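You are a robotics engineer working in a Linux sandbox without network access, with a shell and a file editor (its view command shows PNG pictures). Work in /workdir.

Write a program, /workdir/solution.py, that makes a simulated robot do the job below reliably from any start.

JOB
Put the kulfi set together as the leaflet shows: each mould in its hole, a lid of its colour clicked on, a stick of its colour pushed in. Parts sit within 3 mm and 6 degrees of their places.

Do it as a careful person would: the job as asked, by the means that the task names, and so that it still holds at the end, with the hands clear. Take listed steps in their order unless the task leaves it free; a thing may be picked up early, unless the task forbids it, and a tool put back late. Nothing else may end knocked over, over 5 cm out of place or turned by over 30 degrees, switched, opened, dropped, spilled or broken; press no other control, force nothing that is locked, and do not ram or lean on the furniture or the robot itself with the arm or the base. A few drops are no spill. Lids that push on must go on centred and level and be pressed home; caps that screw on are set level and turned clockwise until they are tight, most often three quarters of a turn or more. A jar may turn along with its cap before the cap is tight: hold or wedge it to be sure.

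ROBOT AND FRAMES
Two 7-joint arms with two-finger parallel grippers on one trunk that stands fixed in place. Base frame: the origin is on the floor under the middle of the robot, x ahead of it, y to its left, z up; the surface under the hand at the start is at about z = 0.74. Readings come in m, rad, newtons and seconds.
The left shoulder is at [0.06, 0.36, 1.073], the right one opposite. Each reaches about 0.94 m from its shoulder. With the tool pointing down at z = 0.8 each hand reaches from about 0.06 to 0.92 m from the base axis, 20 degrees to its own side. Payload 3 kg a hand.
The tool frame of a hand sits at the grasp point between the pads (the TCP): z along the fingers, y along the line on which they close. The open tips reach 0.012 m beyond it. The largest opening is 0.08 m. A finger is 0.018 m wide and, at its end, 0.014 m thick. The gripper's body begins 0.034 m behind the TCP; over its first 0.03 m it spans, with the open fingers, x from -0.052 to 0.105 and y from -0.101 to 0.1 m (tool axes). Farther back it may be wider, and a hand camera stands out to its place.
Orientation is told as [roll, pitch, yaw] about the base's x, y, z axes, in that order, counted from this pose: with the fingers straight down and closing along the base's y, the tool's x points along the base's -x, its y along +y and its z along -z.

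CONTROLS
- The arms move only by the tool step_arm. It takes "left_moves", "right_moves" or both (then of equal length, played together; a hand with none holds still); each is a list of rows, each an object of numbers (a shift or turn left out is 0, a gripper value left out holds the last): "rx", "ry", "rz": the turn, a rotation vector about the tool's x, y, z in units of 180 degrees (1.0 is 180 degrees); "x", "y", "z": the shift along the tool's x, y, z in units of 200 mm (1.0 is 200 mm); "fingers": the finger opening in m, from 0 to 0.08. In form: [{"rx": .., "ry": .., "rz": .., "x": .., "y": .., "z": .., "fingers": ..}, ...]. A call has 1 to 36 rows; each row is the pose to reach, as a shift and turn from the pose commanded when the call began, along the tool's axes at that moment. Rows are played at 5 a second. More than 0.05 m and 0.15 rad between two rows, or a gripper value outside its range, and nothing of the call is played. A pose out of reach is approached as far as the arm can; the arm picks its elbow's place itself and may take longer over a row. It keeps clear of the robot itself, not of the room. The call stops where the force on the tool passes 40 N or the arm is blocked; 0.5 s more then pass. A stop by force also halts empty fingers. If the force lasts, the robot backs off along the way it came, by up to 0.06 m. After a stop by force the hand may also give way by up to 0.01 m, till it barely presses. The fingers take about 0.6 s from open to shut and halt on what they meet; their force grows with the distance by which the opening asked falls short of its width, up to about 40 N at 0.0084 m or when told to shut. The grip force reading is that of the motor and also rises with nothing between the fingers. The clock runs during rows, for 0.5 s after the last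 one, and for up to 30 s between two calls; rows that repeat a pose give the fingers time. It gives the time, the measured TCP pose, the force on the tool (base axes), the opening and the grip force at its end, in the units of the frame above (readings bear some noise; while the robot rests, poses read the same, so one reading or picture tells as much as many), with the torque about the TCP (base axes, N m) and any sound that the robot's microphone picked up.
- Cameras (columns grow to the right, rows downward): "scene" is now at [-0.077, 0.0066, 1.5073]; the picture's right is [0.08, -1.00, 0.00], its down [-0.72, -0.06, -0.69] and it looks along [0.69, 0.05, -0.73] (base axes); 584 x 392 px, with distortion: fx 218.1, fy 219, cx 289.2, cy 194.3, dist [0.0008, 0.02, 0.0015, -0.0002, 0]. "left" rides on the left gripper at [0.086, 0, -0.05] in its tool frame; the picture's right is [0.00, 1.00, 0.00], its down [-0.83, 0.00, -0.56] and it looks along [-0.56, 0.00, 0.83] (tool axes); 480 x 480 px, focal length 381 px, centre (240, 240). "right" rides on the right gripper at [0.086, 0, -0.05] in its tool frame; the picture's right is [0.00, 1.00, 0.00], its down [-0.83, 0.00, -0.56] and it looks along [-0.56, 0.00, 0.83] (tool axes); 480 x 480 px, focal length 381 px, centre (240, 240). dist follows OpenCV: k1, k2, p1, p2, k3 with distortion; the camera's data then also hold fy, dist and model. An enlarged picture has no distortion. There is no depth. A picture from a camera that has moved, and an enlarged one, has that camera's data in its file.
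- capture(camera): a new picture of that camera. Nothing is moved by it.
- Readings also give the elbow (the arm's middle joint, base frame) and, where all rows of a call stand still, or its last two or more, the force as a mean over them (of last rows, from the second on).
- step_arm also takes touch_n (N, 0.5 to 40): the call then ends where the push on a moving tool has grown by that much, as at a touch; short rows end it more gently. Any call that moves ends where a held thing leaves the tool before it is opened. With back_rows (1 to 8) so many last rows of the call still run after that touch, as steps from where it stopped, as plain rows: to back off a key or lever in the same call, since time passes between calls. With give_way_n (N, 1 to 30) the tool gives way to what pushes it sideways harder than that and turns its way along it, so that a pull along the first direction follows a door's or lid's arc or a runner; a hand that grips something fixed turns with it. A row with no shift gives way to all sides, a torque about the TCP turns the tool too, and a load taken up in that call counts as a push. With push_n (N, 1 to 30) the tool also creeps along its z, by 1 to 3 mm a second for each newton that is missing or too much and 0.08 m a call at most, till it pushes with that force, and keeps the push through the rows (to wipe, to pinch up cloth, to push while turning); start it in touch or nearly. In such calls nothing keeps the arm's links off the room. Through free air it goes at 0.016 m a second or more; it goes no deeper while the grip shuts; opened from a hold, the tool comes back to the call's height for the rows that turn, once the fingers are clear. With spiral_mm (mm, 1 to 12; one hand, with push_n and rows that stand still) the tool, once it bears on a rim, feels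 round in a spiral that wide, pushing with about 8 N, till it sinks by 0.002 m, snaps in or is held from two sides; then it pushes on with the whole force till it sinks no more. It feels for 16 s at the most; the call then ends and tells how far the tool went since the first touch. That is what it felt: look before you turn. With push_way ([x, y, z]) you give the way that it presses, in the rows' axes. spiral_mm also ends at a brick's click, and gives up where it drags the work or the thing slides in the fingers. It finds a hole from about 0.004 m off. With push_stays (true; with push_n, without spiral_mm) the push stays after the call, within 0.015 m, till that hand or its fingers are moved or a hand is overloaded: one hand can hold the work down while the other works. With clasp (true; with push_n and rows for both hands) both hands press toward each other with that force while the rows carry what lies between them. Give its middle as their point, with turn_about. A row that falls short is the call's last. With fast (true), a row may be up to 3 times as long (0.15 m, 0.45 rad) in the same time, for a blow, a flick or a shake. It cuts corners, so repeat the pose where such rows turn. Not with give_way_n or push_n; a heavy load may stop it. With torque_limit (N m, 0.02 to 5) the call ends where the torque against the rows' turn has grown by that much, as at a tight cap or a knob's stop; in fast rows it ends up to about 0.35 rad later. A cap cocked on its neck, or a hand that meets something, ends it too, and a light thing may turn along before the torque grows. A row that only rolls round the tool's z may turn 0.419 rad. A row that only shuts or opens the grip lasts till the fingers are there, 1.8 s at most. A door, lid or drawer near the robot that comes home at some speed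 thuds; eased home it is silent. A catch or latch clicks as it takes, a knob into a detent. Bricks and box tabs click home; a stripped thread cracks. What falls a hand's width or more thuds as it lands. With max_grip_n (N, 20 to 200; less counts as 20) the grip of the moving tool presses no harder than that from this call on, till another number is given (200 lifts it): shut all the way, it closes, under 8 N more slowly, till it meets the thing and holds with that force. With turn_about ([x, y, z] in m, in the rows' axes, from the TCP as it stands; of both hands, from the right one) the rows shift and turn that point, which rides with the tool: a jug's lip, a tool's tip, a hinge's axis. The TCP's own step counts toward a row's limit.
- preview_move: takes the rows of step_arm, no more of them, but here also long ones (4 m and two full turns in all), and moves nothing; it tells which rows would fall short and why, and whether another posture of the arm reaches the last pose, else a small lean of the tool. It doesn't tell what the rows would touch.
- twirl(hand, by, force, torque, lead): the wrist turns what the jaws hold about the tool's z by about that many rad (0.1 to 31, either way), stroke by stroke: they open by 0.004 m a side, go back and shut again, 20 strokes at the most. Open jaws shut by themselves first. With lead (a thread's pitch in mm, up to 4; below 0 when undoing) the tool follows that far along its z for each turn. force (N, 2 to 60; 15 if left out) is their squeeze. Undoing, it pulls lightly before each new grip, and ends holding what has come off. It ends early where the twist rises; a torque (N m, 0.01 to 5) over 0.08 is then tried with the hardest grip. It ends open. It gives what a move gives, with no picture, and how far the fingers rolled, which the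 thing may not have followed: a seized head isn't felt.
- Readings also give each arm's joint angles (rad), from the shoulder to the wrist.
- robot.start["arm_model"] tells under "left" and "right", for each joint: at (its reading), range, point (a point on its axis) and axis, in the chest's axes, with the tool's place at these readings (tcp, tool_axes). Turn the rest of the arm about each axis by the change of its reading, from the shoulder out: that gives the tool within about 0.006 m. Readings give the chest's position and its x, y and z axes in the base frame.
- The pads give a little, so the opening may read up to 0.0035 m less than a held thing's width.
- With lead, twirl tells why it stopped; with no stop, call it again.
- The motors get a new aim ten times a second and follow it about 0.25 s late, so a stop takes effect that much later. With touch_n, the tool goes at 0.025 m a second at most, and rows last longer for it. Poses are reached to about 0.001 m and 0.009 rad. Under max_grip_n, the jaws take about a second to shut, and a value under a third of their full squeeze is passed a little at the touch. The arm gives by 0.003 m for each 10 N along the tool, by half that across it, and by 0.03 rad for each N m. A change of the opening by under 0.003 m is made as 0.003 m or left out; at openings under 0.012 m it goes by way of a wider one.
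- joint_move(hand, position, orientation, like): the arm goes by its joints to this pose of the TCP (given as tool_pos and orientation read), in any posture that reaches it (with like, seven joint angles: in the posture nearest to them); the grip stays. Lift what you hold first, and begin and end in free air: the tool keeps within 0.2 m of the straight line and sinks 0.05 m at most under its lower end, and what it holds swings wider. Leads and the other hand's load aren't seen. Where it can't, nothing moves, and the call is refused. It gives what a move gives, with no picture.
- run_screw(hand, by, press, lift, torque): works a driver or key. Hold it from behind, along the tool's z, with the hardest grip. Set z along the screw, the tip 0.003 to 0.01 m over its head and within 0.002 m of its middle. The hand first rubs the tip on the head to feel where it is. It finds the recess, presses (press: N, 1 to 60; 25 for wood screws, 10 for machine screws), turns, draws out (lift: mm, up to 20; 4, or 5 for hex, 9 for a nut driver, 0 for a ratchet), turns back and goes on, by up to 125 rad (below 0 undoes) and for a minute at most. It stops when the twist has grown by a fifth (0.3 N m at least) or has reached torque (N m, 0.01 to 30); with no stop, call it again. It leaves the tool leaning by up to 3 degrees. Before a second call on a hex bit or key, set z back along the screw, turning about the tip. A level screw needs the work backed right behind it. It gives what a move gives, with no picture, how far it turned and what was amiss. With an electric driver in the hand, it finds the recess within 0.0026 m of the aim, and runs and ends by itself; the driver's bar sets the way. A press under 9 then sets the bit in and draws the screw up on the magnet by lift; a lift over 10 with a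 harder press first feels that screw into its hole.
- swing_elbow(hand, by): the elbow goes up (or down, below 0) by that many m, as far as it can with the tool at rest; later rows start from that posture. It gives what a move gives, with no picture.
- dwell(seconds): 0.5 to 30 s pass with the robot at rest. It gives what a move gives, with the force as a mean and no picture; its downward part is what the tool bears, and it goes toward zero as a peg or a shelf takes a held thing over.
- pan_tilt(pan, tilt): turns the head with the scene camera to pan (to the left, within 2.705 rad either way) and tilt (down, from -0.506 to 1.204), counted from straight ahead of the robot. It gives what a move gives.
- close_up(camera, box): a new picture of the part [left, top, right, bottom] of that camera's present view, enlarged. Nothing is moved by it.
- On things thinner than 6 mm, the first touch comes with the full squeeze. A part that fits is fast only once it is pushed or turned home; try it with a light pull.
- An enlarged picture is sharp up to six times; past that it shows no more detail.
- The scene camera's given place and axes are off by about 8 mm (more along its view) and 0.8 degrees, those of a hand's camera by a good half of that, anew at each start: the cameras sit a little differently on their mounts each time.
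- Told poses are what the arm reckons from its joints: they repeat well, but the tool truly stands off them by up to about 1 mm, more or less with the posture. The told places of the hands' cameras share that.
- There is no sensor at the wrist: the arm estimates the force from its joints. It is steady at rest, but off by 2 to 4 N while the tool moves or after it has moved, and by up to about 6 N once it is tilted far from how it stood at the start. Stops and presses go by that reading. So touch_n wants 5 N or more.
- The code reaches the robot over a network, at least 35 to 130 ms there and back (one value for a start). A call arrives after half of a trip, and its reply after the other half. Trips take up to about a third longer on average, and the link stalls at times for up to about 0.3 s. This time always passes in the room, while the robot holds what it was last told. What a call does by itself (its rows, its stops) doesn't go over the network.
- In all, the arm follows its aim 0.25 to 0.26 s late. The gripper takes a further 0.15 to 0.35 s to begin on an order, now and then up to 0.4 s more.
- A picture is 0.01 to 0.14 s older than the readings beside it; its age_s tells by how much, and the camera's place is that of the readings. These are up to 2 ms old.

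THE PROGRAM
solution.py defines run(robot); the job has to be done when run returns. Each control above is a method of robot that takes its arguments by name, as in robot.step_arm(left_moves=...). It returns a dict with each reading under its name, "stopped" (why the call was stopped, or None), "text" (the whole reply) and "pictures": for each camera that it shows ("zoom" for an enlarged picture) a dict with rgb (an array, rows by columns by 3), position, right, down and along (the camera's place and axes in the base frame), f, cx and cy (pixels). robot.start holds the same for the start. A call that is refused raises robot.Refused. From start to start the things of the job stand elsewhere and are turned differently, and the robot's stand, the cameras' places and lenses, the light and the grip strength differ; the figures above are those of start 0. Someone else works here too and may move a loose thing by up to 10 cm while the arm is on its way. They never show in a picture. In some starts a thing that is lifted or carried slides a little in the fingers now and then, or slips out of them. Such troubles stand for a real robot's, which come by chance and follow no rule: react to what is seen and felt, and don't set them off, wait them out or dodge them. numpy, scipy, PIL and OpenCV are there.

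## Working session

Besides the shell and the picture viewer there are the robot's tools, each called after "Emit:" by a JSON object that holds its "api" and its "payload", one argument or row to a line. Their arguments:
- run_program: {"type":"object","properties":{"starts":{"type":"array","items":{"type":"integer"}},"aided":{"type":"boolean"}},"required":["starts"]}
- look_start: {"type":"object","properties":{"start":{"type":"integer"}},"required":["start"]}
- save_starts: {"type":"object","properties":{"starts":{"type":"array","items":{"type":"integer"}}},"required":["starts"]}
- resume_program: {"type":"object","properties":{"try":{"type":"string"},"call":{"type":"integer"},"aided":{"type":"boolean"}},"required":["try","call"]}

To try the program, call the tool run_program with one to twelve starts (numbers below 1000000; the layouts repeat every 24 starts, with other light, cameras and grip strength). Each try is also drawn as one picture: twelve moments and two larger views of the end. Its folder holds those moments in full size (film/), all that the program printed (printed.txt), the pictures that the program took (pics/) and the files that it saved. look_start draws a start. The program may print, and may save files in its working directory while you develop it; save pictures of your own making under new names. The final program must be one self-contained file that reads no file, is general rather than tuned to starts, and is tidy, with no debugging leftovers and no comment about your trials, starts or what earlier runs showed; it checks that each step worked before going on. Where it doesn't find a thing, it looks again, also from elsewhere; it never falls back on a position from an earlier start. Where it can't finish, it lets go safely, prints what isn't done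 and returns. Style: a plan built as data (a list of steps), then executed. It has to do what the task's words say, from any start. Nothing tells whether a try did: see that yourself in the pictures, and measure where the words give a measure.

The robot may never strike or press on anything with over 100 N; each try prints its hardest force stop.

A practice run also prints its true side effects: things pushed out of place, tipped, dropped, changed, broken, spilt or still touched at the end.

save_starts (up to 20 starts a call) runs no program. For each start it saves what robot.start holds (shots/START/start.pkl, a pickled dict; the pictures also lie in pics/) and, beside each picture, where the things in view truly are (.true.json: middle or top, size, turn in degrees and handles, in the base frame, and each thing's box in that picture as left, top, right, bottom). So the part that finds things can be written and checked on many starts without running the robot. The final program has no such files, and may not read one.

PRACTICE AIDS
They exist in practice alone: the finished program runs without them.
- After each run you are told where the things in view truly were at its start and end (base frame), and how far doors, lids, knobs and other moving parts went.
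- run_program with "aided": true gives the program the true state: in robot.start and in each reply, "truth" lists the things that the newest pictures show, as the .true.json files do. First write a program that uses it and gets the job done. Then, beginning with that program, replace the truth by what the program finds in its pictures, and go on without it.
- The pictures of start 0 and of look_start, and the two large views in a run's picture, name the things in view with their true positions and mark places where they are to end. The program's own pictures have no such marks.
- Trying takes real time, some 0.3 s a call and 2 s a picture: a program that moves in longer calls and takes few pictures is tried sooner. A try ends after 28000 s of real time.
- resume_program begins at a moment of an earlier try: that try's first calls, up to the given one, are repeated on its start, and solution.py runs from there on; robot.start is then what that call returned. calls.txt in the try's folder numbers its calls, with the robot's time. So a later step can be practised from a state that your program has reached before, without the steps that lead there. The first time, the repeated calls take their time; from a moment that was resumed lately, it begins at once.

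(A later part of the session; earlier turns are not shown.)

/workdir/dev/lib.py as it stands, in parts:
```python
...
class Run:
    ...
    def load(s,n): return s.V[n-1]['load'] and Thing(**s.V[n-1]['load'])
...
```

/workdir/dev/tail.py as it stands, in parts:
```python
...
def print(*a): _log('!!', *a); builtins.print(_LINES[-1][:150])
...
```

```bash
cd /workdir; cat src/e_job.py
```

```text
# ---------------------------------------------------------------- looking at the table

# Views of the whole table, for the left hand: the camera's x and y, the yaw and the tilt (degrees).
SURVEY = [(0.46, 0.00, 0, -14), (0.62, 0.06, 0, -2), (0.62, 0.15, 10, -14), (0.62, 0.34, 0, -14),
          (0.50, 0.50, -10, -14), (0.44, 0.26, 0, -14)]
# Views round a point: yaw and tilt (degrees), how far to miss it (ahead, left), the tool's height.
ROUND_VIEWS = [(-70, 0, -0.03, 0, 0.15), (-30, -20, 0, 0.04, 0.16), (0, 12, -0.05, -0.03, 0.15),
               (35, -20, 0.02, -0.03, 0.19), (70, 0, 0, 0.03, 0.14), (0, 0, -0.06, 0, 0.21)]
IN_SEAT = [0.0007, 0.0007, 0.004, 0.02, 0.02, 0]
KINDS = list(SHAPES)


class Bench:
    """What is known of the table, and the ways to find it out."""

    def __init__(self, robot):
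        self.robot = robot
        self.hands = [Hand(robot, "left"), Hand(robot, "right")]
        self.stand = self.rack = self.leaflet = None
        self.colours = []               # of the holes, in the order of HOLES
        self.parts = {}                 # those in sight that no hand holds, by kind and colour
        self.home = set()
        self.spots = np.zeros((0, 3))   # places on the table where a part may be put down
        self.surveys = 0
        self.surveyed = False           # nothing has been touched since the last survey

    def things(self, but=None):
        things = [self.stand, self.rack, self.leaflet, *self.parts.values()]
        return [thing for thing in things if thing and thing.key != but]

    def loose(self, *kinds):
        return [part for key, part in self.parts.items() if key not in self.home and part.kind in kinds]

    def round_seat(self, key):
        """The things that a hand has to keep clear of when it fits the part."""
        return [thing for thing in self.things(but=key) if thing.colour != key[1] or thing.key not in self.home]

    def holder(self):
        return next((hand for hand in self.hands if hand.load), None)

    def seat(self, key):
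        kind, colour = key
        foot = self.stand.to_base(np.r_[HOLES[self.colours.index(colour)], SEATED_FOOT[kind]])
        return Thing(kind, colour, foot, sunk=0.0 if kind == "lid" else ENTRY[kind])

    def set_stand(self, stand):
        self.stand = replace(stand, foot=np.r_[stand.foot[:2], TABLE], axes=turn(UP * stand.yaw))
        self.parts.update({key: self.seat(key) for key in self.home})

    def face_stand(self):
        """The empty stand is alike both ways round: the leaflet's top row is to go to its far side."""
        if not self.home and self.stand.axes[0, 1] < 0:
            self.set_stand(replace(self.stand, axes=turn(UP * np.pi) @ self.stand.axes))

    def park(self, hand):
        """Takes a hand out of the way; with a load it stays over the table."""
        rest = np.array([0.36, 0.55 * hand.sign, 1.12])
        if hand.load:
            rest = self.spots[length(self.spots - [0.6, 0.48 * hand.sign, TABLE]).argmin()] + 0.26 * UP
        if length(hand.pose.at - rest) > 0.02:
            hand.travel(Pose(rest, DOWN), self.things())
            if hand.winding > 0.4:
                hand.unwind()

    def travel(self, hand, goal, fingers=None):
        self.park(self.hands[hand is self.hands[0]])
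        if hand.winding > 1.4:
            self.park(hand)
        hand.travel(goal, self.things(), fingers)

    def look(self, hand):
        return hand.look(self.things())

    def survey(self):
        """Pictures of the whole table, each time from somewhat else."""
        ahead, lift = [(0.0, 0), (0.04, 6), (-0.04, -8)][self.surveys % 3]
        self.surveys += 1
        views = []
        for hand in sorted(self.hands, key=lambda hand: -hand.pose.at[0]):
            for x, y, yaw, tilt in SURVEY:
                axes = tool_axes(np.radians(yaw) * hand.sign, np.radians(tilt + lift))
                camera = np.array([x + ahead, 0.02 + y * hand.sign, 1.21])
                self.travel(hand, hand.in_reach(Pose(camera - axes @ CAMERA_AT, axes)), None if hand.load else 0.08)
                views.append(hand.look([]))
        return views

    def look_round(self, hand, point):
        """Close pictures of a point from several sides."""
        views = []
        for yaw, tilt, ahead, left, height in ROUND_VIEWS:
            yaw = np.clip(np.radians(yaw), *(hand.easy_yaw(point) + np.radians([-120, 120])))
            axes = tool_axes(yaw, np.radians(tilt))
            sight, camera = axes @ CAMERA_AXES[:, 2], axes @ CAMERA_AT
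            at = point + turn(UP * yaw) @ [ahead, left, 0] - camera
            at += sight * (TABLE + height - at[2]) / sight[2]
            for back in (0.0, 0.04, 0.08, 0.14):
                pose = hand.over(Pose(at - back * unit(at - hand.shoulder), axes), floor_over(self.things()))
                room = clearance(pose.at + BODY_CLOUD @ axes.T, self.things()).min()
                if min(hand.spare_reach(pose.at, axes), room) > 0.015:
                    self.travel(hand, pose, None if hand.load else 0.08)
                    views.append(hand.look([]))
                    break
        return views

    def learn_table(self):
        """Calibrates the hand cameras on what they see, reads the leaflet and finds the set."""
        far = self.survey()
        stand = find_stand(far)
        maps = paint_maps(far, [stand])
        parts = [find_upright(key, far, maps) for key in itertools.product(KINDS[:2], COLOURS)]
        parts = [part for part in parts if part]
        if not parts:
            raise Trouble("no parts are in sight")
        close = []
        for hand in self.hands[::-1]:
            nearest = min(parts, key=lambda part: length(part.foot - [0.62, 0.27 * hand.sign, TABLE]))
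            close.append(self.look_round(hand, nearest.middle))
        views = far + close[0] + close[1]
        things = fit([stand] + parts, views, resting, (0.012, 0.008, 0.005, 0.003, 0.0015, 0.001), mounts=True)
        for own in close:
            supports = [thing.support for thing in fit(things, own, resting, (0.003, 0.0015, 0.001, 0.001), mounts=True)]
            if sum(share > 0.7 for share in supports) < 2:
                raise Trouble("the cameras could not be calibrated")

        readings = [reading for reading in map(read_leaflet, views) if reading]
        if not readings or any(colours != readings[0][0] for colours, _ in readings):
            raise Trouble("the leaflet could not be read")
        self.colours, self.leaflet = readings[0]
        self.set_stand(things[0])
        self.parts = {}
        self.find_all(far)
        self.spots = find_spots(far, self.things())

    def find_all(self, views):
        """Makes sure of everything that is known, and looks for the rest."""
        self.rack = find_rack(views)
        self.find_stand_again(views)
        for view in views:
            view.scene = [self.stand, self.rack]
        kept = fit(self.loose(*KINDS), views, resting) if self.loose(*KINDS) else []
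        self.parts = {part.key: part for part in kept if part.support > SURE}
        self.check_seated(views)
        maps = paint_maps(views, self.things())
        for key in self.missing():
            part = find_upright(key, views, maps)
            if part and part.support > (SURE if key[0] == "stick" else 0.65):
                self.parts[key] = part
        for key in self.missing():
            self.search(key, views)
        self.surveyed = True

    def missing(self):
        held = [hand.load.key for hand in self.hands if hand.load]
        return [key for key in itertools.product(KINDS, COLOURS) if key not in self.parts and key not in held]

    def find_stand_again(self, views):
        """Of its old place and the likeliest new one, either way round, the one that it and its parts bear out."""
        found = find_stand(views)
        options = []
        for stand in (self.stand, found, replace(found, axes=turn(UP * np.pi) @ found.axes)):
            self.set_stand(stand)
            for view in views:
                view.scene = [self.stand] + [self.seat(key) for key in self.home]
            self.set_stand(fit([self.stand], views, resting, (0.003, 0.0015, 0.001))[0])
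            seated = [support(self.seat(key), views, 0.003) for key in self.home]
            options.append((self.stand.support + sum(seated), self.stand))
        evidence, stand = max(options, key=lambda option: option[0])
        self.set_stand(stand)
        self.face_stand()
        if evidence < SURE:
            raise Moved("the stand was not found")

    def check_seated(self, views):
        """Strikes off the parts, from the top of each stack down, that do not show in their seats."""
        for key in sorted(self.home, key=lambda key: -KINDS.index(key[0])):
            if key[0] != "mould" or ("lid", key[1]) not in self.home:
                for view in views:
                    view.scene = [self.stand] + [self.seat(other) for other in self.home]
                seat = self.seat(key)
                part = fit([seat], views, [0.002, 0.002, 0.002, 0.02, 0.02, 0], (0.003, 0.0015, 0.001))[0]
                if part.support < 0.8 * SURE or length(part.foot - seat.foot) > 0.006:
                    self.home.remove(key)
        self.parts.update({key: self.seat(key) for key in self.home})

    def search(self, key, views):
        """Looks closely at each unexplained spot of the part's colour."""
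        for point in find_paint(key[1], views, paint_maps(views, self.things())):
            hand = min(self.hands, key=lambda hand: length(point - hand.shoulder) + 0.15 * bool(hand.load))
            close = self.look_round(hand, point)
            part = find_fallen(key, point, close, paint_maps(close, self.things()))
            if part and part.support > 0.8 * SURE:
                self.parts[key] = part
                return

    def sight(self, hand, thing, needed=True):
        """The thing as a new picture shows it.  Unless it is needed, it may be hidden."""
        view = self.look(hand)
        if not needed and view.shows(np.vstack(pieces(thing)), thing.key).mean() < 0.4:
            return thing
        seen = fit_either_way_up(thing, view)
        if seen.support < SURE:
            raise Moved(f"the {thing.name} is not where it was")
        if seen.axis @ thing.axis < 0:
            self.parts[seen.key] = set_on_table(seen)
            raise Trouble(f"the {thing.name} lies the other way up")
        view.scene = self.things(but=thing.key) + [seen]
        if needed and not self.surveyed and stray_paint(view, seen.middle):
            raise Moved(f"something has come near the {thing.name}")
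        return seen

    def measure_seat(self, key, view):
        """Where the part has to go: a mould by the stand, the others by the part that takes them."""
        seat = self.seat(key)
        below = self.stand if key[0] == "mould" else self.seat((KINDS[KINDS.index(key[0]) - 1], key[1]))
        seen = fit([below], [view], close_by)[0]
        if seen.support < SURE:
            raise Moved(f"the {below.name} is not where it was")
        if not self.surveyed and stray_paint(view, seat.middle):
            raise Moved(f"something has come near the seat of the {seat.name}")
        if key[0] == "mould":
            self.set_stand(seen)
        return replace(seat, foot=seen.to_base((seat.foot - below.foot) @ below.axes))


# ---------------------------------------------------------------- handling

GRIP_FORCE = {"mould": 28, "lid": 200, "stick": 200}           # N; 200 is the full squeeze
GIRTH = {"mould": 0.96, "lid": 1.0, "stick": 1.0}              # the thin moulds give in that grip
PRESS_FORCE = {"mould": 10, "lid": 26, "stick": 14}
LOOK_HEIGHT = {"mould": 0.107, "lid": 0.075, "stick": 0.107}   # of a held part over its seat
EASY = 1.0                                                     # the most that an easy grasp costs
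ON_ITS_SIDE = np.radians(92.5)                                 # the lean at which a lid is left on its rim
# Where a part is tried in turn: off its measured seat, along the hand's heading and across it.
TRIES = 0.001 * np.array([(0, 0), (0, 0), (-1, 0), (1, 0), (0, 1), (0, -1), (-2, 0), (2, 0)])


class Job(Bench):
    """The ways to take parts and to fit them."""

    def backed(self, hand, pose, height):
        """The pose drawn back along the fingers, to where the camera sees its place from above the things."""
        height = max(height, hand.over(pose, floor_over(self.things())).at[2] - pose.at[2])
        return hand.in_reach(pose.shifted(pose.axes[:, 2] * height / pose.axes[2, 2]))

    def rise(self, hand):
        hand.go([hand.over(hand.pose, floor_over(self.things()))], step=0.025)

    def pick(self, grasp):
        hand, pose, part = grasp.hand, grasp.pose, self.parts[grasp.load.key]
        self.travel(hand, self.backed(hand, pose, 0.09), grasp.width + 2 * PICK_MARGIN)
        for stage, height in enumerate((max(heights(part)[1] + 0.028, pose.at[2]), pose.at[2], None)):
            seen = self.sight(hand, part, needed=stage == 0)
            between = (pose.at - part.foot) @ part.axis
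            pose = pose.shifted((seen.at(between) - part.at(between)) * [1, 1, 0])
            part = self.parts[part.key] = seen
            if height:
                hand.lower(pose.at_height(height))
        if length((pose.at - hand.pose.at)[:2]) > 0.001:
            hand.lower(pose.at_height(hand.pose.at[2]))
        self.surveyed = False
        hand.fingers(0.0, GRIP_FORCE[part.kind])
        if not -0.005 < hand.gap - grasp.width < 0.002:
            hand.fingers(grasp.width + 2 * PICK_MARGIN)
            raise Moved(f"the fingers did not close on the {part.name}")
        load = hand.pose.to_tool(replace(self.parts.pop(part.key), sunk=0.0, girth=GIRTH[part.kind]))
        load.foot[1] -= load.at(between)[1]
        hand.load, hand.width = load, grasp.width
        self.rise(hand)
        hand.measure_load(self.look(hand))

    def release(self, hand):
        part, hand.load = replace(hand.held, girth=1.0), None
        self.parts[part.key] = part
        hand.fingers(hand.width + 2 * RELEASE_MARGIN)
        self.rise(hand)

    def put_down(self, transfer):
        """Sets the load down on the table."""
        hand, goal = transfer.grasp.hand, transfer.goal
        self.travel(hand, self.backed(hand, hand.placing(goal, transfer.axes), 0.09))
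        view = self.look(hand)
        hand.measure_load(view)
        if not self.surveyed and stray_paint(view, goal.middle):
            raise Moved(f"something lies where the {goal.name} was to go")
        pose = hand.placing(goal, transfer.axes)
        hand.lower(pose.shifted(0.008 * UP))
        hand.follow([pose.shifted(-0.006 * UP)], step=0.0012, touch_n=TOUCH)
        self.surveyed = False
        self.release(hand)
        self.parts[goal.key] = self.sight(hand, goal)

    def let_go(self, hand):
        """Leaves the load, however it is held, on the freest spot of the table."""
        room = clearance(self.spots, self.things(), 0.14) - 0.1 * length(self.spots - self.stand.foot)
        room -= length((self.spots - hand.shoulder)[:, :2]) > 0.75
        pose = Pose(self.spots[room.argmax()], DOWN)
        self.travel(hand, hand.over(pose, floor_over(self.things())))
        hand.follow([hand.over(pose, TABLE - 0.01)], step=0.01, touch_n=TOUCH)
        self.release(hand)

    def insert(self, transfer):
        """Lines the load up with its seat, lowers it in, presses it home and looks at it."""
        hand, key = transfer.grasp.hand, transfer.goal.key
        kind = key[0]
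        yaw = turn(UP * bearing(transfer.axes[:, 1]))
        for ahead, across in TRIES:
            look = self.backed(hand, hand.placing(self.seat(key), transfer.axes), LOOK_HEIGHT[kind])
            if kind == "stick":   # so that it does not show against its own lid
                look = hand.in_reach(look.shifted(0.035 * yaw[:, 0] * np.sign(yaw[:, 0] @ (hand.shoulder - look.at))))
            self.travel(hand, look)
            view = self.look(hand)
            hand.measure_load(view)
            seat = self.measure_seat(key, view)
            pose = hand.placing(seat, transfer.axes).shifted(yaw @ [across, ahead, 0])
            if angle_between(pose.axes[:, 2], transfer.axes[:, 2]) > 0.1:
                return   # it has turned in the fingers, so the way has to be planned anew
            hover = pose.shifted(UP * (ENTRY[kind] + 0.008))
            hand.go([pose.at_height(hand.pose.at[2])], step=0.02)
            if hand.follow([hover], touch_n=TOUCH):
                continue
            view = self.look(hand)
            if kind == "lid" and support(view.held, [view]) < SURE:
                continue   # it has slid on the way down
            if hand.follow([hover, hover, pose.shifted(-0.008 * UP)], step=0.01, touch_n=TOUCH):
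                if hand.held.foot[2] - seat.foot[2] < ENTRY[kind] / 2:
                    break
        else:
            raise Trouble(f"the {seat.name} does not go in")
        self.surveyed = False
        clicked = self.press(hand, PRESS_FORCE[kind])
        self.release(hand)
        part = self.parts[key] = fit([seat], [self.look(hand)], IN_SEAT)[0]
        if part.support < SURE:
            raise Moved(f"the {seat.name} does not show in its seat")
        if part.foot[2] - seat.foot[2] > 0.0025 or (kind == "lid" and not clicked):
            self.press_from_above(part)
        self.home.add(key)
        self.parts[key] = self.seat(key)

    @staticmethod
    def press(hand, force):
        """Presses straight down; tells whether a click has been heard."""
        heard = hand.heard
        hand.follow([hand.pose.shifted(-0.03 * UP)], step=0.0015, touch_n=force)
        return "snap" in heard + hand.heard

    def press_from_above(self, part):
        """Presses a part home with the shut fingertips."""
        things = self.things(but=part.key)
        tips = part.at(HEIGHT[part.kind])
        options = []
        for hand, tilt in itertools.product(self.hands, TILTS[::2]):
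            axes = tool_axes(YAWS, tilt)
            at = tips - axes @ [0.009 * np.sign(round(tilt, 2)), 0, 0.012]
            costs = awkwardness(hand, at, YAWS, tilt, 0.0, things)
            options.append(Grasp(hand, costs.min(), Pose(at[costs.argmin()], axes[costs.argmin()]), 0.0, part))
        best = cheapest(options)
        hand = best.hand
        self.travel(hand, self.backed(hand, best.pose, 0.06), 0.0)
        seen = self.sight(hand, part)
        hand.lower(best.pose.shifted(seen.foot - part.foot + 0.006 * UP))
        clicked = self.press(hand, PRESS_FORCE[part.kind] + 6)
        self.rise(hand)
        if part.kind == "lid" and not clicked:
            raise Trouble(f"the {part.name} did not click")

    # ------------------------------------------------------------ choosing the way

    def grasps(self, key, things):
        hand = self.holder()
        if hand:
            return [Grasp(hand, 0.0, hand.pose, hand.width, hand.load)]
        if key not in self.parts:
            raise Moved(f"the {key[1]} {key[0]} is not in sight")
        return [grasp for hand in self.hands for grasp in grasps(hand, self.parts[key], things)]

    def detour(self, key, future=()):
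        """The easiest transfer to a free spot of the table from where the part can go on."""
        things = self.things(but=key)
        options = self.grasps(key, things)
        if not options or key[0] == "stick":
            return None
        later = things + list(future)
        room = clearance(self.spots, later, 0.14)
        spans = np.array([length((self.spots - hand.shoulder)[:, :2]) for hand in self.hands])
        found = []
        for lean in (0.0, ON_ITS_SIDE):   # what lies upside down is first laid on its side
            for hand, span in zip(self.hands, spans):
                own = [grasp for grasp in options if grasp.hand is hand]
                merit = room - 0.3 * (spans.max(0) - 0.76).clip(0) - 0.3 * (span - 0.7).clip(0)
                merit[(span > 0.77) | (room < RADIUS[key[0]] + 0.025)] = -np.inf
                for _ in range(4 if own else 0):
                    spot = self.spots[merit.argmax()]
                    upright = Thing(*key, spot)
                    goal = set_on_table(upright.posed(spot, turn([0, lean, 0]) @ UP))
                    there = np.isfinite(merit.max()) and best_transfer(own, goal, things)
                    if there:
                        again = [grasp for other in self.hands for grasp in grasps(other, there.goal, later)]
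                        onward = best_transfer(again, upright if lean or future else self.seat(key),
                                               self.round_seat(key))
                        found.append(onward and replace(there, cost=there.cost + onward.cost + 1))
                    merit[length(self.spots - spot) < 0.07] = -np.inf
            if any(found) or (key in self.parts and self.parts[key].lean < 1.8):
                break
        return cheapest(found)

    def move_aside(self, key, future=()):
        for _ in range(2):
            transfer = self.detour(key, future)
            if not transfer:
                raise Trouble(f"found no way to move the {key[1]} {key[0]} aside")
            if self.holder():
                return self.put_down(transfer)
            self.pick(transfer.grasp)

    def make_way(self, parts, gone, coming):
        """Moves aside those of the parts that are far harder to take once things have gone and come."""
        for part in parts:
            now = self.things(but=part.key)
            then = [thing for thing in now if thing.key not in gone]
            then += [thing for thing in coming if thing.key != part.key]
            easiest = [min((grasp.cost for grasp in self.grasps(part.key, things)), default=np.inf)
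                       for things in (now, then)]
            if easiest[1] > max(EASY, easiest[0] + 0.5) and self.detour(part.key, coming):
                self.move_aside(part.key, coming)

    def free_hands(self, but=None):
        hand = self.holder()
        if hand and hand.load.key != but:
            transfer = self.detour(hand.load.key)
            self.put_down(transfer) if transfer else self.let_go(hand)

    # ------------------------------------------------------------ the steps

    def draw_stand_near(self):
        """Brings the stand to where both hands reach its holes, if they do not already."""
        self.free_hands()
        fixtures = [self.rack, self.leaflet] + self.loose("stick")
        for _ in range(len(self.parts)):
            shift, twist, blocking = plan_stand(self.stand, self.hands, fixtures, self.loose("mould", "lid"))
            way = [replace(self.stand, foot=foot, axes=turn(UP * yaw))
                   for foot, yaw in zip(*stand_way(self.stand, shift, twist))][2::2]
            if not blocking:
                break
            self.move_aside(blocking[0].key, way)
        if length(shift) + abs(twist) < 1e-6:
            return
        self.make_way(self.loose("mould", "lid"), [], way)
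        hand, poses = plan_stand_grasp(self.stand, shift, twist, self.hands, self.things(but=self.stand.key))
        held = poses[0].to_tool(self.stand)
        self.travel(hand, self.backed(hand, poses[0], 0.10), STAND_OPENING)
        stand = self.stand
        for height in (0.03, 0.0):
            stand = self.sight(hand, stand)
            axes = stand.axes @ held.axes.T
            hand.lower(Pose(stand.foot - axes @ held.foot, axes).at_height(poses[0].at[2] + height))
        self.surveyed = False
        hand.fingers(0.0)
        if not 0.029 < hand.gap < 0.040:
            hand.fingers(STAND_OPENING)
            raise Moved("the fingers did not close on the stand")
        try:
            hand.go([pose.shifted(0.004 * UP) for pose in [hand.pose] + poses[1:]], step=0.015)
            hand.follow([hand.pose.shifted(-0.012 * UP)], step=0.0015, touch_n=TOUCH)
        finally:
            self.set_stand(hand.pose.to_base(held))
            hand.fingers(STAND_OPENING)
        hand.go([hand.pose.shifted(0.1 * UP)], step=0.025)
        self.set_stand(self.sight(hand, self.stand))
        self.face_stand()

    def clear_stand(self):
        """Moves away the parts that the filled stand would keep the hands from."""
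        self.free_hands()
        moulds, lids = ([self.seat((kind, colour)) for colour in self.colours] for kind in KINDS[:2])
        self.make_way(self.loose("lid"), [mould.key for mould in moulds], moulds + lids)
        self.make_way(self.loose("mould"), [], moulds)

    def assemble(self, kind, colour):
        key = kind, colour
        self.free_hands(but=key)
        if self.holder():
            self.holder().measure_load(self.look(self.holder()))
        for _ in range(10):
            direct = best_transfer(self.grasps(key, self.things(but=key)), self.seat(key), self.round_seat(key))
            transfer = direct if direct and direct.cost < 2.0 else cheapest([direct, self.detour(key)])
            if not transfer:
                break
            if not self.holder():
                self.pick(transfer.grasp)
            elif transfer is direct:
                self.insert(transfer)
            else:
                self.put_down(transfer)
            if key in self.home:
                return
        raise Trouble(f"found no way to bring the {colour} {kind} to its seat")

    def check_set(self):
        """Looks the finished set over from all round."""
        hand = min(self.hands, key=lambda hand: length(self.stand.foot - hand.shoulder))
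        views = self.look_round(hand, self.stand.at(0.09))
        count = len(self.home)
        self.find_stand_again(views)
        self.check_seated(views)
        if len(self.home) < count:
            raise Moved("a part is no longer in its seat")

    def withdraw(self):
        self.free_hands()
        for hand in self.hands:
            self.park(hand)
```

```bash
cd /workdir; cat src/f_run.py; cat dev/tail.py; dev/build.sh dev; python - <<'E'
import pickle,numpy as np
M,D=pickle.load(open('/workdir/runs/028_start16/wrist.pkl','rb'))
np.set_printoptions(precision=4,suppress=True)
for s in M:
    print(s)
    if isinstance(M[s],dict):
        for k,v in M[s].items(): print(' ',k,np.array(v))
    else: print(M[s])
print(D[0])
E
```

```text
# ---------------------------------------------------------------- the plan

ATTEMPTS = 10   # at each step


@dataclass
class Step:
    text: str
    action: callable
    part: tuple = ()   # the kind and colour of the part that it fits
    done: bool = False
    failures: int = 0

    def is_done(self, job):
        return self.part in job.home if self.part else self.done


def make_plan(colours):
    """The leaflet's steps: moulds, lids, sticks; of each the far row, then the near one, from the right."""
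    order = colours[2::-1] + colours[:2:-1]
    return [Step("draw the stand into reach", Job.draw_stand_near),
            Step("clear the room round the stand", Job.clear_stand),
            *[Step(f"fit the {colour} {kind}", Job.assemble, (kind, colour)) for kind in KINDS for colour in order],
            Step("check the finished set", Job.check_set)]


def carry_out(job, plan):
    """Does the first open step, again and again; gives the steps that stay open."""
    look_again = False
    while True:
        remaining = [step for step in plan if not step.is_done(job)]
        if not remaining or remaining[0].failures == ATTEMPTS:
            return remaining
        step = remaining[0]
        try:
            if look_again:
                job.find_all(job.survey())
                look_again = False
            else:
                step.action(job, *step.part)
                step.done = True
        except (Trouble, job.robot.Refused) as trouble:
            print(f"{step.text}: {trouble}")
            step.failures += 1
            look_again = job.spots.size > 0 and (isinstance(trouble, Moved) or step.failures > 1)


def run(robot):
    job = Job(robot)
    remaining = carry_out(job, [Step("find the set and read the leaflet", Job.learn_table)])
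    remaining = remaining or carry_out(job, make_plan(job.colours))
    remaining += carry_out(job, [Step("let go and take the hands away", Job.withdraw)])
    print("Not done: " + "; ".join(step.text for step in remaining) if remaining else "The kulfi set is put together.")


# ================= dev logging (not in the final program)
import pickle, time, sys
np.set_printoptions(precision=1, suppress=True, linewidth=200)
_T = {}; _S = dict(clock=0, pic=0, depth=0); _VIEWS = []
import builtins
_LINES = []
def _log(*a): _LINES.append(" ".join(map(str, (f"[{_S['clock']:.0f}s p{_S['pic']}]", *a))))
def print(*a): _log('!!', *a); builtins.print(_LINES[-1][:150])
def _true(thing):
    return _T.get("kulfi stand" if thing.kind == "stand" else thing.name)
def _err(thing):
    t = _true(thing)
    return "" if t is None else f"err{(thing.middle - t['centre']) * 1e3}"
class _Robot:
    def __init__(s, r): s.r = r; s.start = r.start; s.Refused = r.Refused
    def __getattr__(s, name):
        def call(**kw):
            o = getattr(s.r, name)(**kw)
            if 'clock' in o: _S['clock'] = o['clock']
            if name == 'capture':
                _S['pic'] += 1; _T.clear()
                for t in o.get('truth') or []: _T[t['name']] = t
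            if name == 'step_arm':
                side = 'left' if 'left_moves' in kw else 'right'
                for l in o['text'].split('\n'):
                    if 'out of reach' in l: _log('   SHORT', l[:4], l[l.find('('):], o[side + '_joint angles'], o[side + '_tool_pos'], o[side + '_orientation'])
                if (o['stopped'] or o.get('heard')):
                    st = (o['stopped'] or '')
                    st = 'touch' if 'as much as was asked' in st else st
                    _log('   stop', st, kw.get('touch_n'), 'heard', o.get('heard'), 'z %.4f' % o[side + '_tool_pos'][2], 'F', o[side + '_contact_force'], 'gap', o[side + '_finger_gap'])
            return o
        return call
def _wrap(cls, name, before=None, after=None):
    f = getattr(cls, name)
    def g(*a, **k):
        if before: before(*a, **k)
        r = f(*a, **k)
        if after: after(r, *a, **k)
        return r
    setattr(cls, name, g)
def _ang(axes):
    y, p, r = Rotation.from_matrix(axes @ DOWN).as_euler('ZYX', degrees=True); return f"yaw {y:.0f} tilt {-p:.0f}"
_wrap(Job, 'pick', before=lambda j, g: _log('PICK', g.load.name, g.hand.side, 'cost %.2f' % g.cost, 'w %.0f' % (g.width * 1e3), 'at', j.parts[g.load.key].foot * 1e3, 'lean %.0f' % np.degrees(j.parts[g.load.key].lean), _ang(g.pose.axes)))
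_wrap(Hand, 'unwind', before=lambda h: _log('   unwind', h.side, h.joints))
def _fo(r, h, poses, **k):
    if len(poses) == 3 and k.get('touch_n'): _log('   servo hover', (_S['from'] - poses[0].at) * 1e3, 'end', (h.pose.at - poses[2].at)[:2] * 1e3)
_wrap(Hand, 'follow', before=lambda h, *a, **k: _S.update({'from': h.pose.at}), after=_fo)
_wrap(Job, 'insert', before=lambda j, t: _log(' INSERT cost %.2f' % t.cost, t.goal.foot * 1e3, _ang(t.axes)))
_wrap(Job, 'put_down', before=lambda j, t: _log(' PUT cost %.2f' % t.cost, t.goal.foot * 1e3, 'lean %.0f' % np.degrees(t.goal.lean), _ang(t.axes)))
_wrap(Job, 'press_from_above', before=lambda j, p: print(' PRESS ABOVE', p.name, p.foot * 1e3))
_wrap(Bench, 'sight', after=lambda r, j, hand, thing, **k: _log('   sight', thing.name, 'sup %.2f' % r.support, 'shift', (r.foot - thing.foot) * 1e3, _err(r)))
def _ml(r, hand, view):
    d = (hand.load.foot - _S['load'].foot) * 1e3
    _log('   load sup %.2f' % hand.load.support, 'moved %.1f' % length(d), 'foot', hand.load.foot * 1e3, 'axis', np.degrees(hand.load.axis[:2]), _err(hand.held))
_wrap(Hand, 'measure_load', before=lambda hand, view: _S.update(load=hand.load), after=_ml)
_wrap(Bench, 'measure_seat', after=lambda r, j, key, view: _log('   seat off', (r.foot - j.seat(key).foot) * 1e3, _err(r)[:0]))
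_wrap(Bench, 'find_all', before=lambda j, v: _log('FIND ALL'), after=lambda r, j, v: _log('   found; weak', [(t.name, round(float(t.support), 2)) for t in [j.stand, j.rack] + j.loose(*KINDS) if t.support < 0.7], 'missing', j.missing(), 'home', len(j.home)))
def _se(r, j, key, v):
    p = j.parts.get(key); t = p and _true(p)
    print('SEARCH', key, p and ('sup %.2f lean %.0f' % (p.support, np.degrees(p.lean)), p.middle * 1e3, _err(p), t and t.get('tilt')))
_wrap(Bench, 'search', after=_se)
_fit = fit
def fit(things, views, slack, *a, **k):
    r = _fit(things, views, slack, *a, **k)
    if slack is IN_SEAT: _log('   seated sup %.2f' % r[0].support, (r[0].foot - things[0].foot) * 1e3, 'lean %.1f' % np.degrees(r[0].lean))
    return r
_plan_stand = plan_stand
def plan_stand(*a):
    r = _plan_stand(*a); _log('STAND', a[0].foot * 1e3, '%.0f' % np.degrees(a[0].yaw), 'shift', r[0] * 1e3, 'twist %.0f' % np.degrees(r[1]), [p.name for p in r[2]]); return r
_look = Hand.look
def _look2(hand, scene):
    v = _look(hand, scene); _VIEWS.append(dict(n=_S['pic'], side=hand.side, gap=hand.gap, mount=hand.mount.copy(), load=hand.load and vars(hand.load).copy(), truth=dict(_T), things=[vars(t).copy() for t in _S['job'].things()])); return v
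Hand.look = _look2
_make_plan = make_plan
def make_plan(colours):
    j = _S['job']
    _log('LEARNT', colours, [(h.mount * 1e3).round(1).tolist() for h in j.hands]); _log('   sup', [round(float(t.support), 2) for t in j.things()])
    pickle.dump([vars(t) for t in j.things()], open('things.pkl', 'wb'))
    return _make_plan(colours)
_wrap(Bench, '__init__', after=lambda r, j, robot: _S.update(job=j))
_run = run
def run(robot):
    t0 = time.process_time()
    try:
        _run(_Robot(robot))
    finally:
        pickle.dump(_VIEWS, open('views.pkl', 'wb')); print('END cpu %.0f' % (time.process_time() - t0), 'home', len(_S['job'].home))
        open('log.txt', 'w').write("\n".join(_LINES) + "\n")
1873 solution.py
left
  at [ 0.0237 -0.2316  0.0829  2.4955  0.0257  0.8753  0.0888]
  range [[-2.8623  2.8623]
 [-1.7279  1.7279]
 [-2.8623  2.8623]
 [ 0.1047  3.0369]
 [-2.8623  2.8623]
 [-0.576   3.1241]
 [-3.6477  2.0769]]
  point [[ 0.06    0.36    0.    ]
 [ 0.06    0.36    0.    ]
 [-0.0125  0.3617  0.3076]
 [ 0.0673  0.353   0.3264]
 [ 0.4138  0.3201  0.1444]
 [ 0.4138  0.3201  0.1444]
 [ 0.5016  0.3123  0.0375]]
  axis [[ 0.      0.     -1.    ]
 [ 0.0237  0.9997  0.    ]
 [ 0.2296 -0.0054 -0.9733]
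 [ 0.1043  0.9944  0.019 ]
 [-0.7659  0.0681  0.6393]
 [ 0.0879  0.9961 -0.0007]
 [-0.0019  0.0009  1.    ]]
  slides [False False False False False False False]
  tcp [ 0.5018  0.3122 -0.0625]
  tool_axes [[-1.     -0.0008 -0.0019]
 [-0.0008  1.     -0.0009]
 [ 0.0019 -0.0009 -1.    ]]
right
  at [ 0.3681  0.0707  0.0799  1.948  -0.0056  1.1235  0.4503]
  range [[-2.8623  2.8623]
 [-1.7279  1.7279]
 [-2.8623  2.8623]
 [ 0.1047  3.0369]
 [-2.8623  2.8623]
 [-0.576   3.1241]
 [-3.6477  2.0769]]
  point [[ 0.06   -0.36    0.    ]
 [ 0.06   -0.36    0.    ]
 [ 0.0808 -0.352   0.3152]
 [ 0.155  -0.3163  0.3094]
 [ 0.499  -0.1504  0.2176]
 [ 0.499  -0.1504  0.2176]
 [ 0.5781 -0.1121  0.1106]]
  axis [[ 0.      0.      1.    ]
 [-0.3599  0.933   0.    ]
 [ 0.0659  0.0254  0.9975]
 [-0.4331  0.9013  0.0056]
 [ 0.8115  0.3926 -0.4328]
 [-0.4353  0.9003  0.0006]
 [-0.0005  0.0004 -1.    ]]
  slides [False False False False False False False]
  tcp [ 0.5781 -0.112   0.0106]
  tool_axes [[-1.     -0.0001  0.0005]
 [-0.0001  1.      0.0004]
 [-0.0005  0.0004 -1.    ]]
{'side': 'left', 'at': array([0.6792, 0.4629, 0.9708]), 'axes': array([[ 0.5038,  0.7861, -0.3582],
       [ 0.6422, -0.6181, -0.4534],
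       [-0.5778, -0.0016, -0.8162]]), 'joints': [-0.08, 0.691, -0.283, 1.323, 0.49, 1.698, -2.662], 'ok': '', 'goal': (array([0.6791, 0.4628, 0.97  ]), -2.2358110930610913, np.float64(0.6103005512206314))}
```

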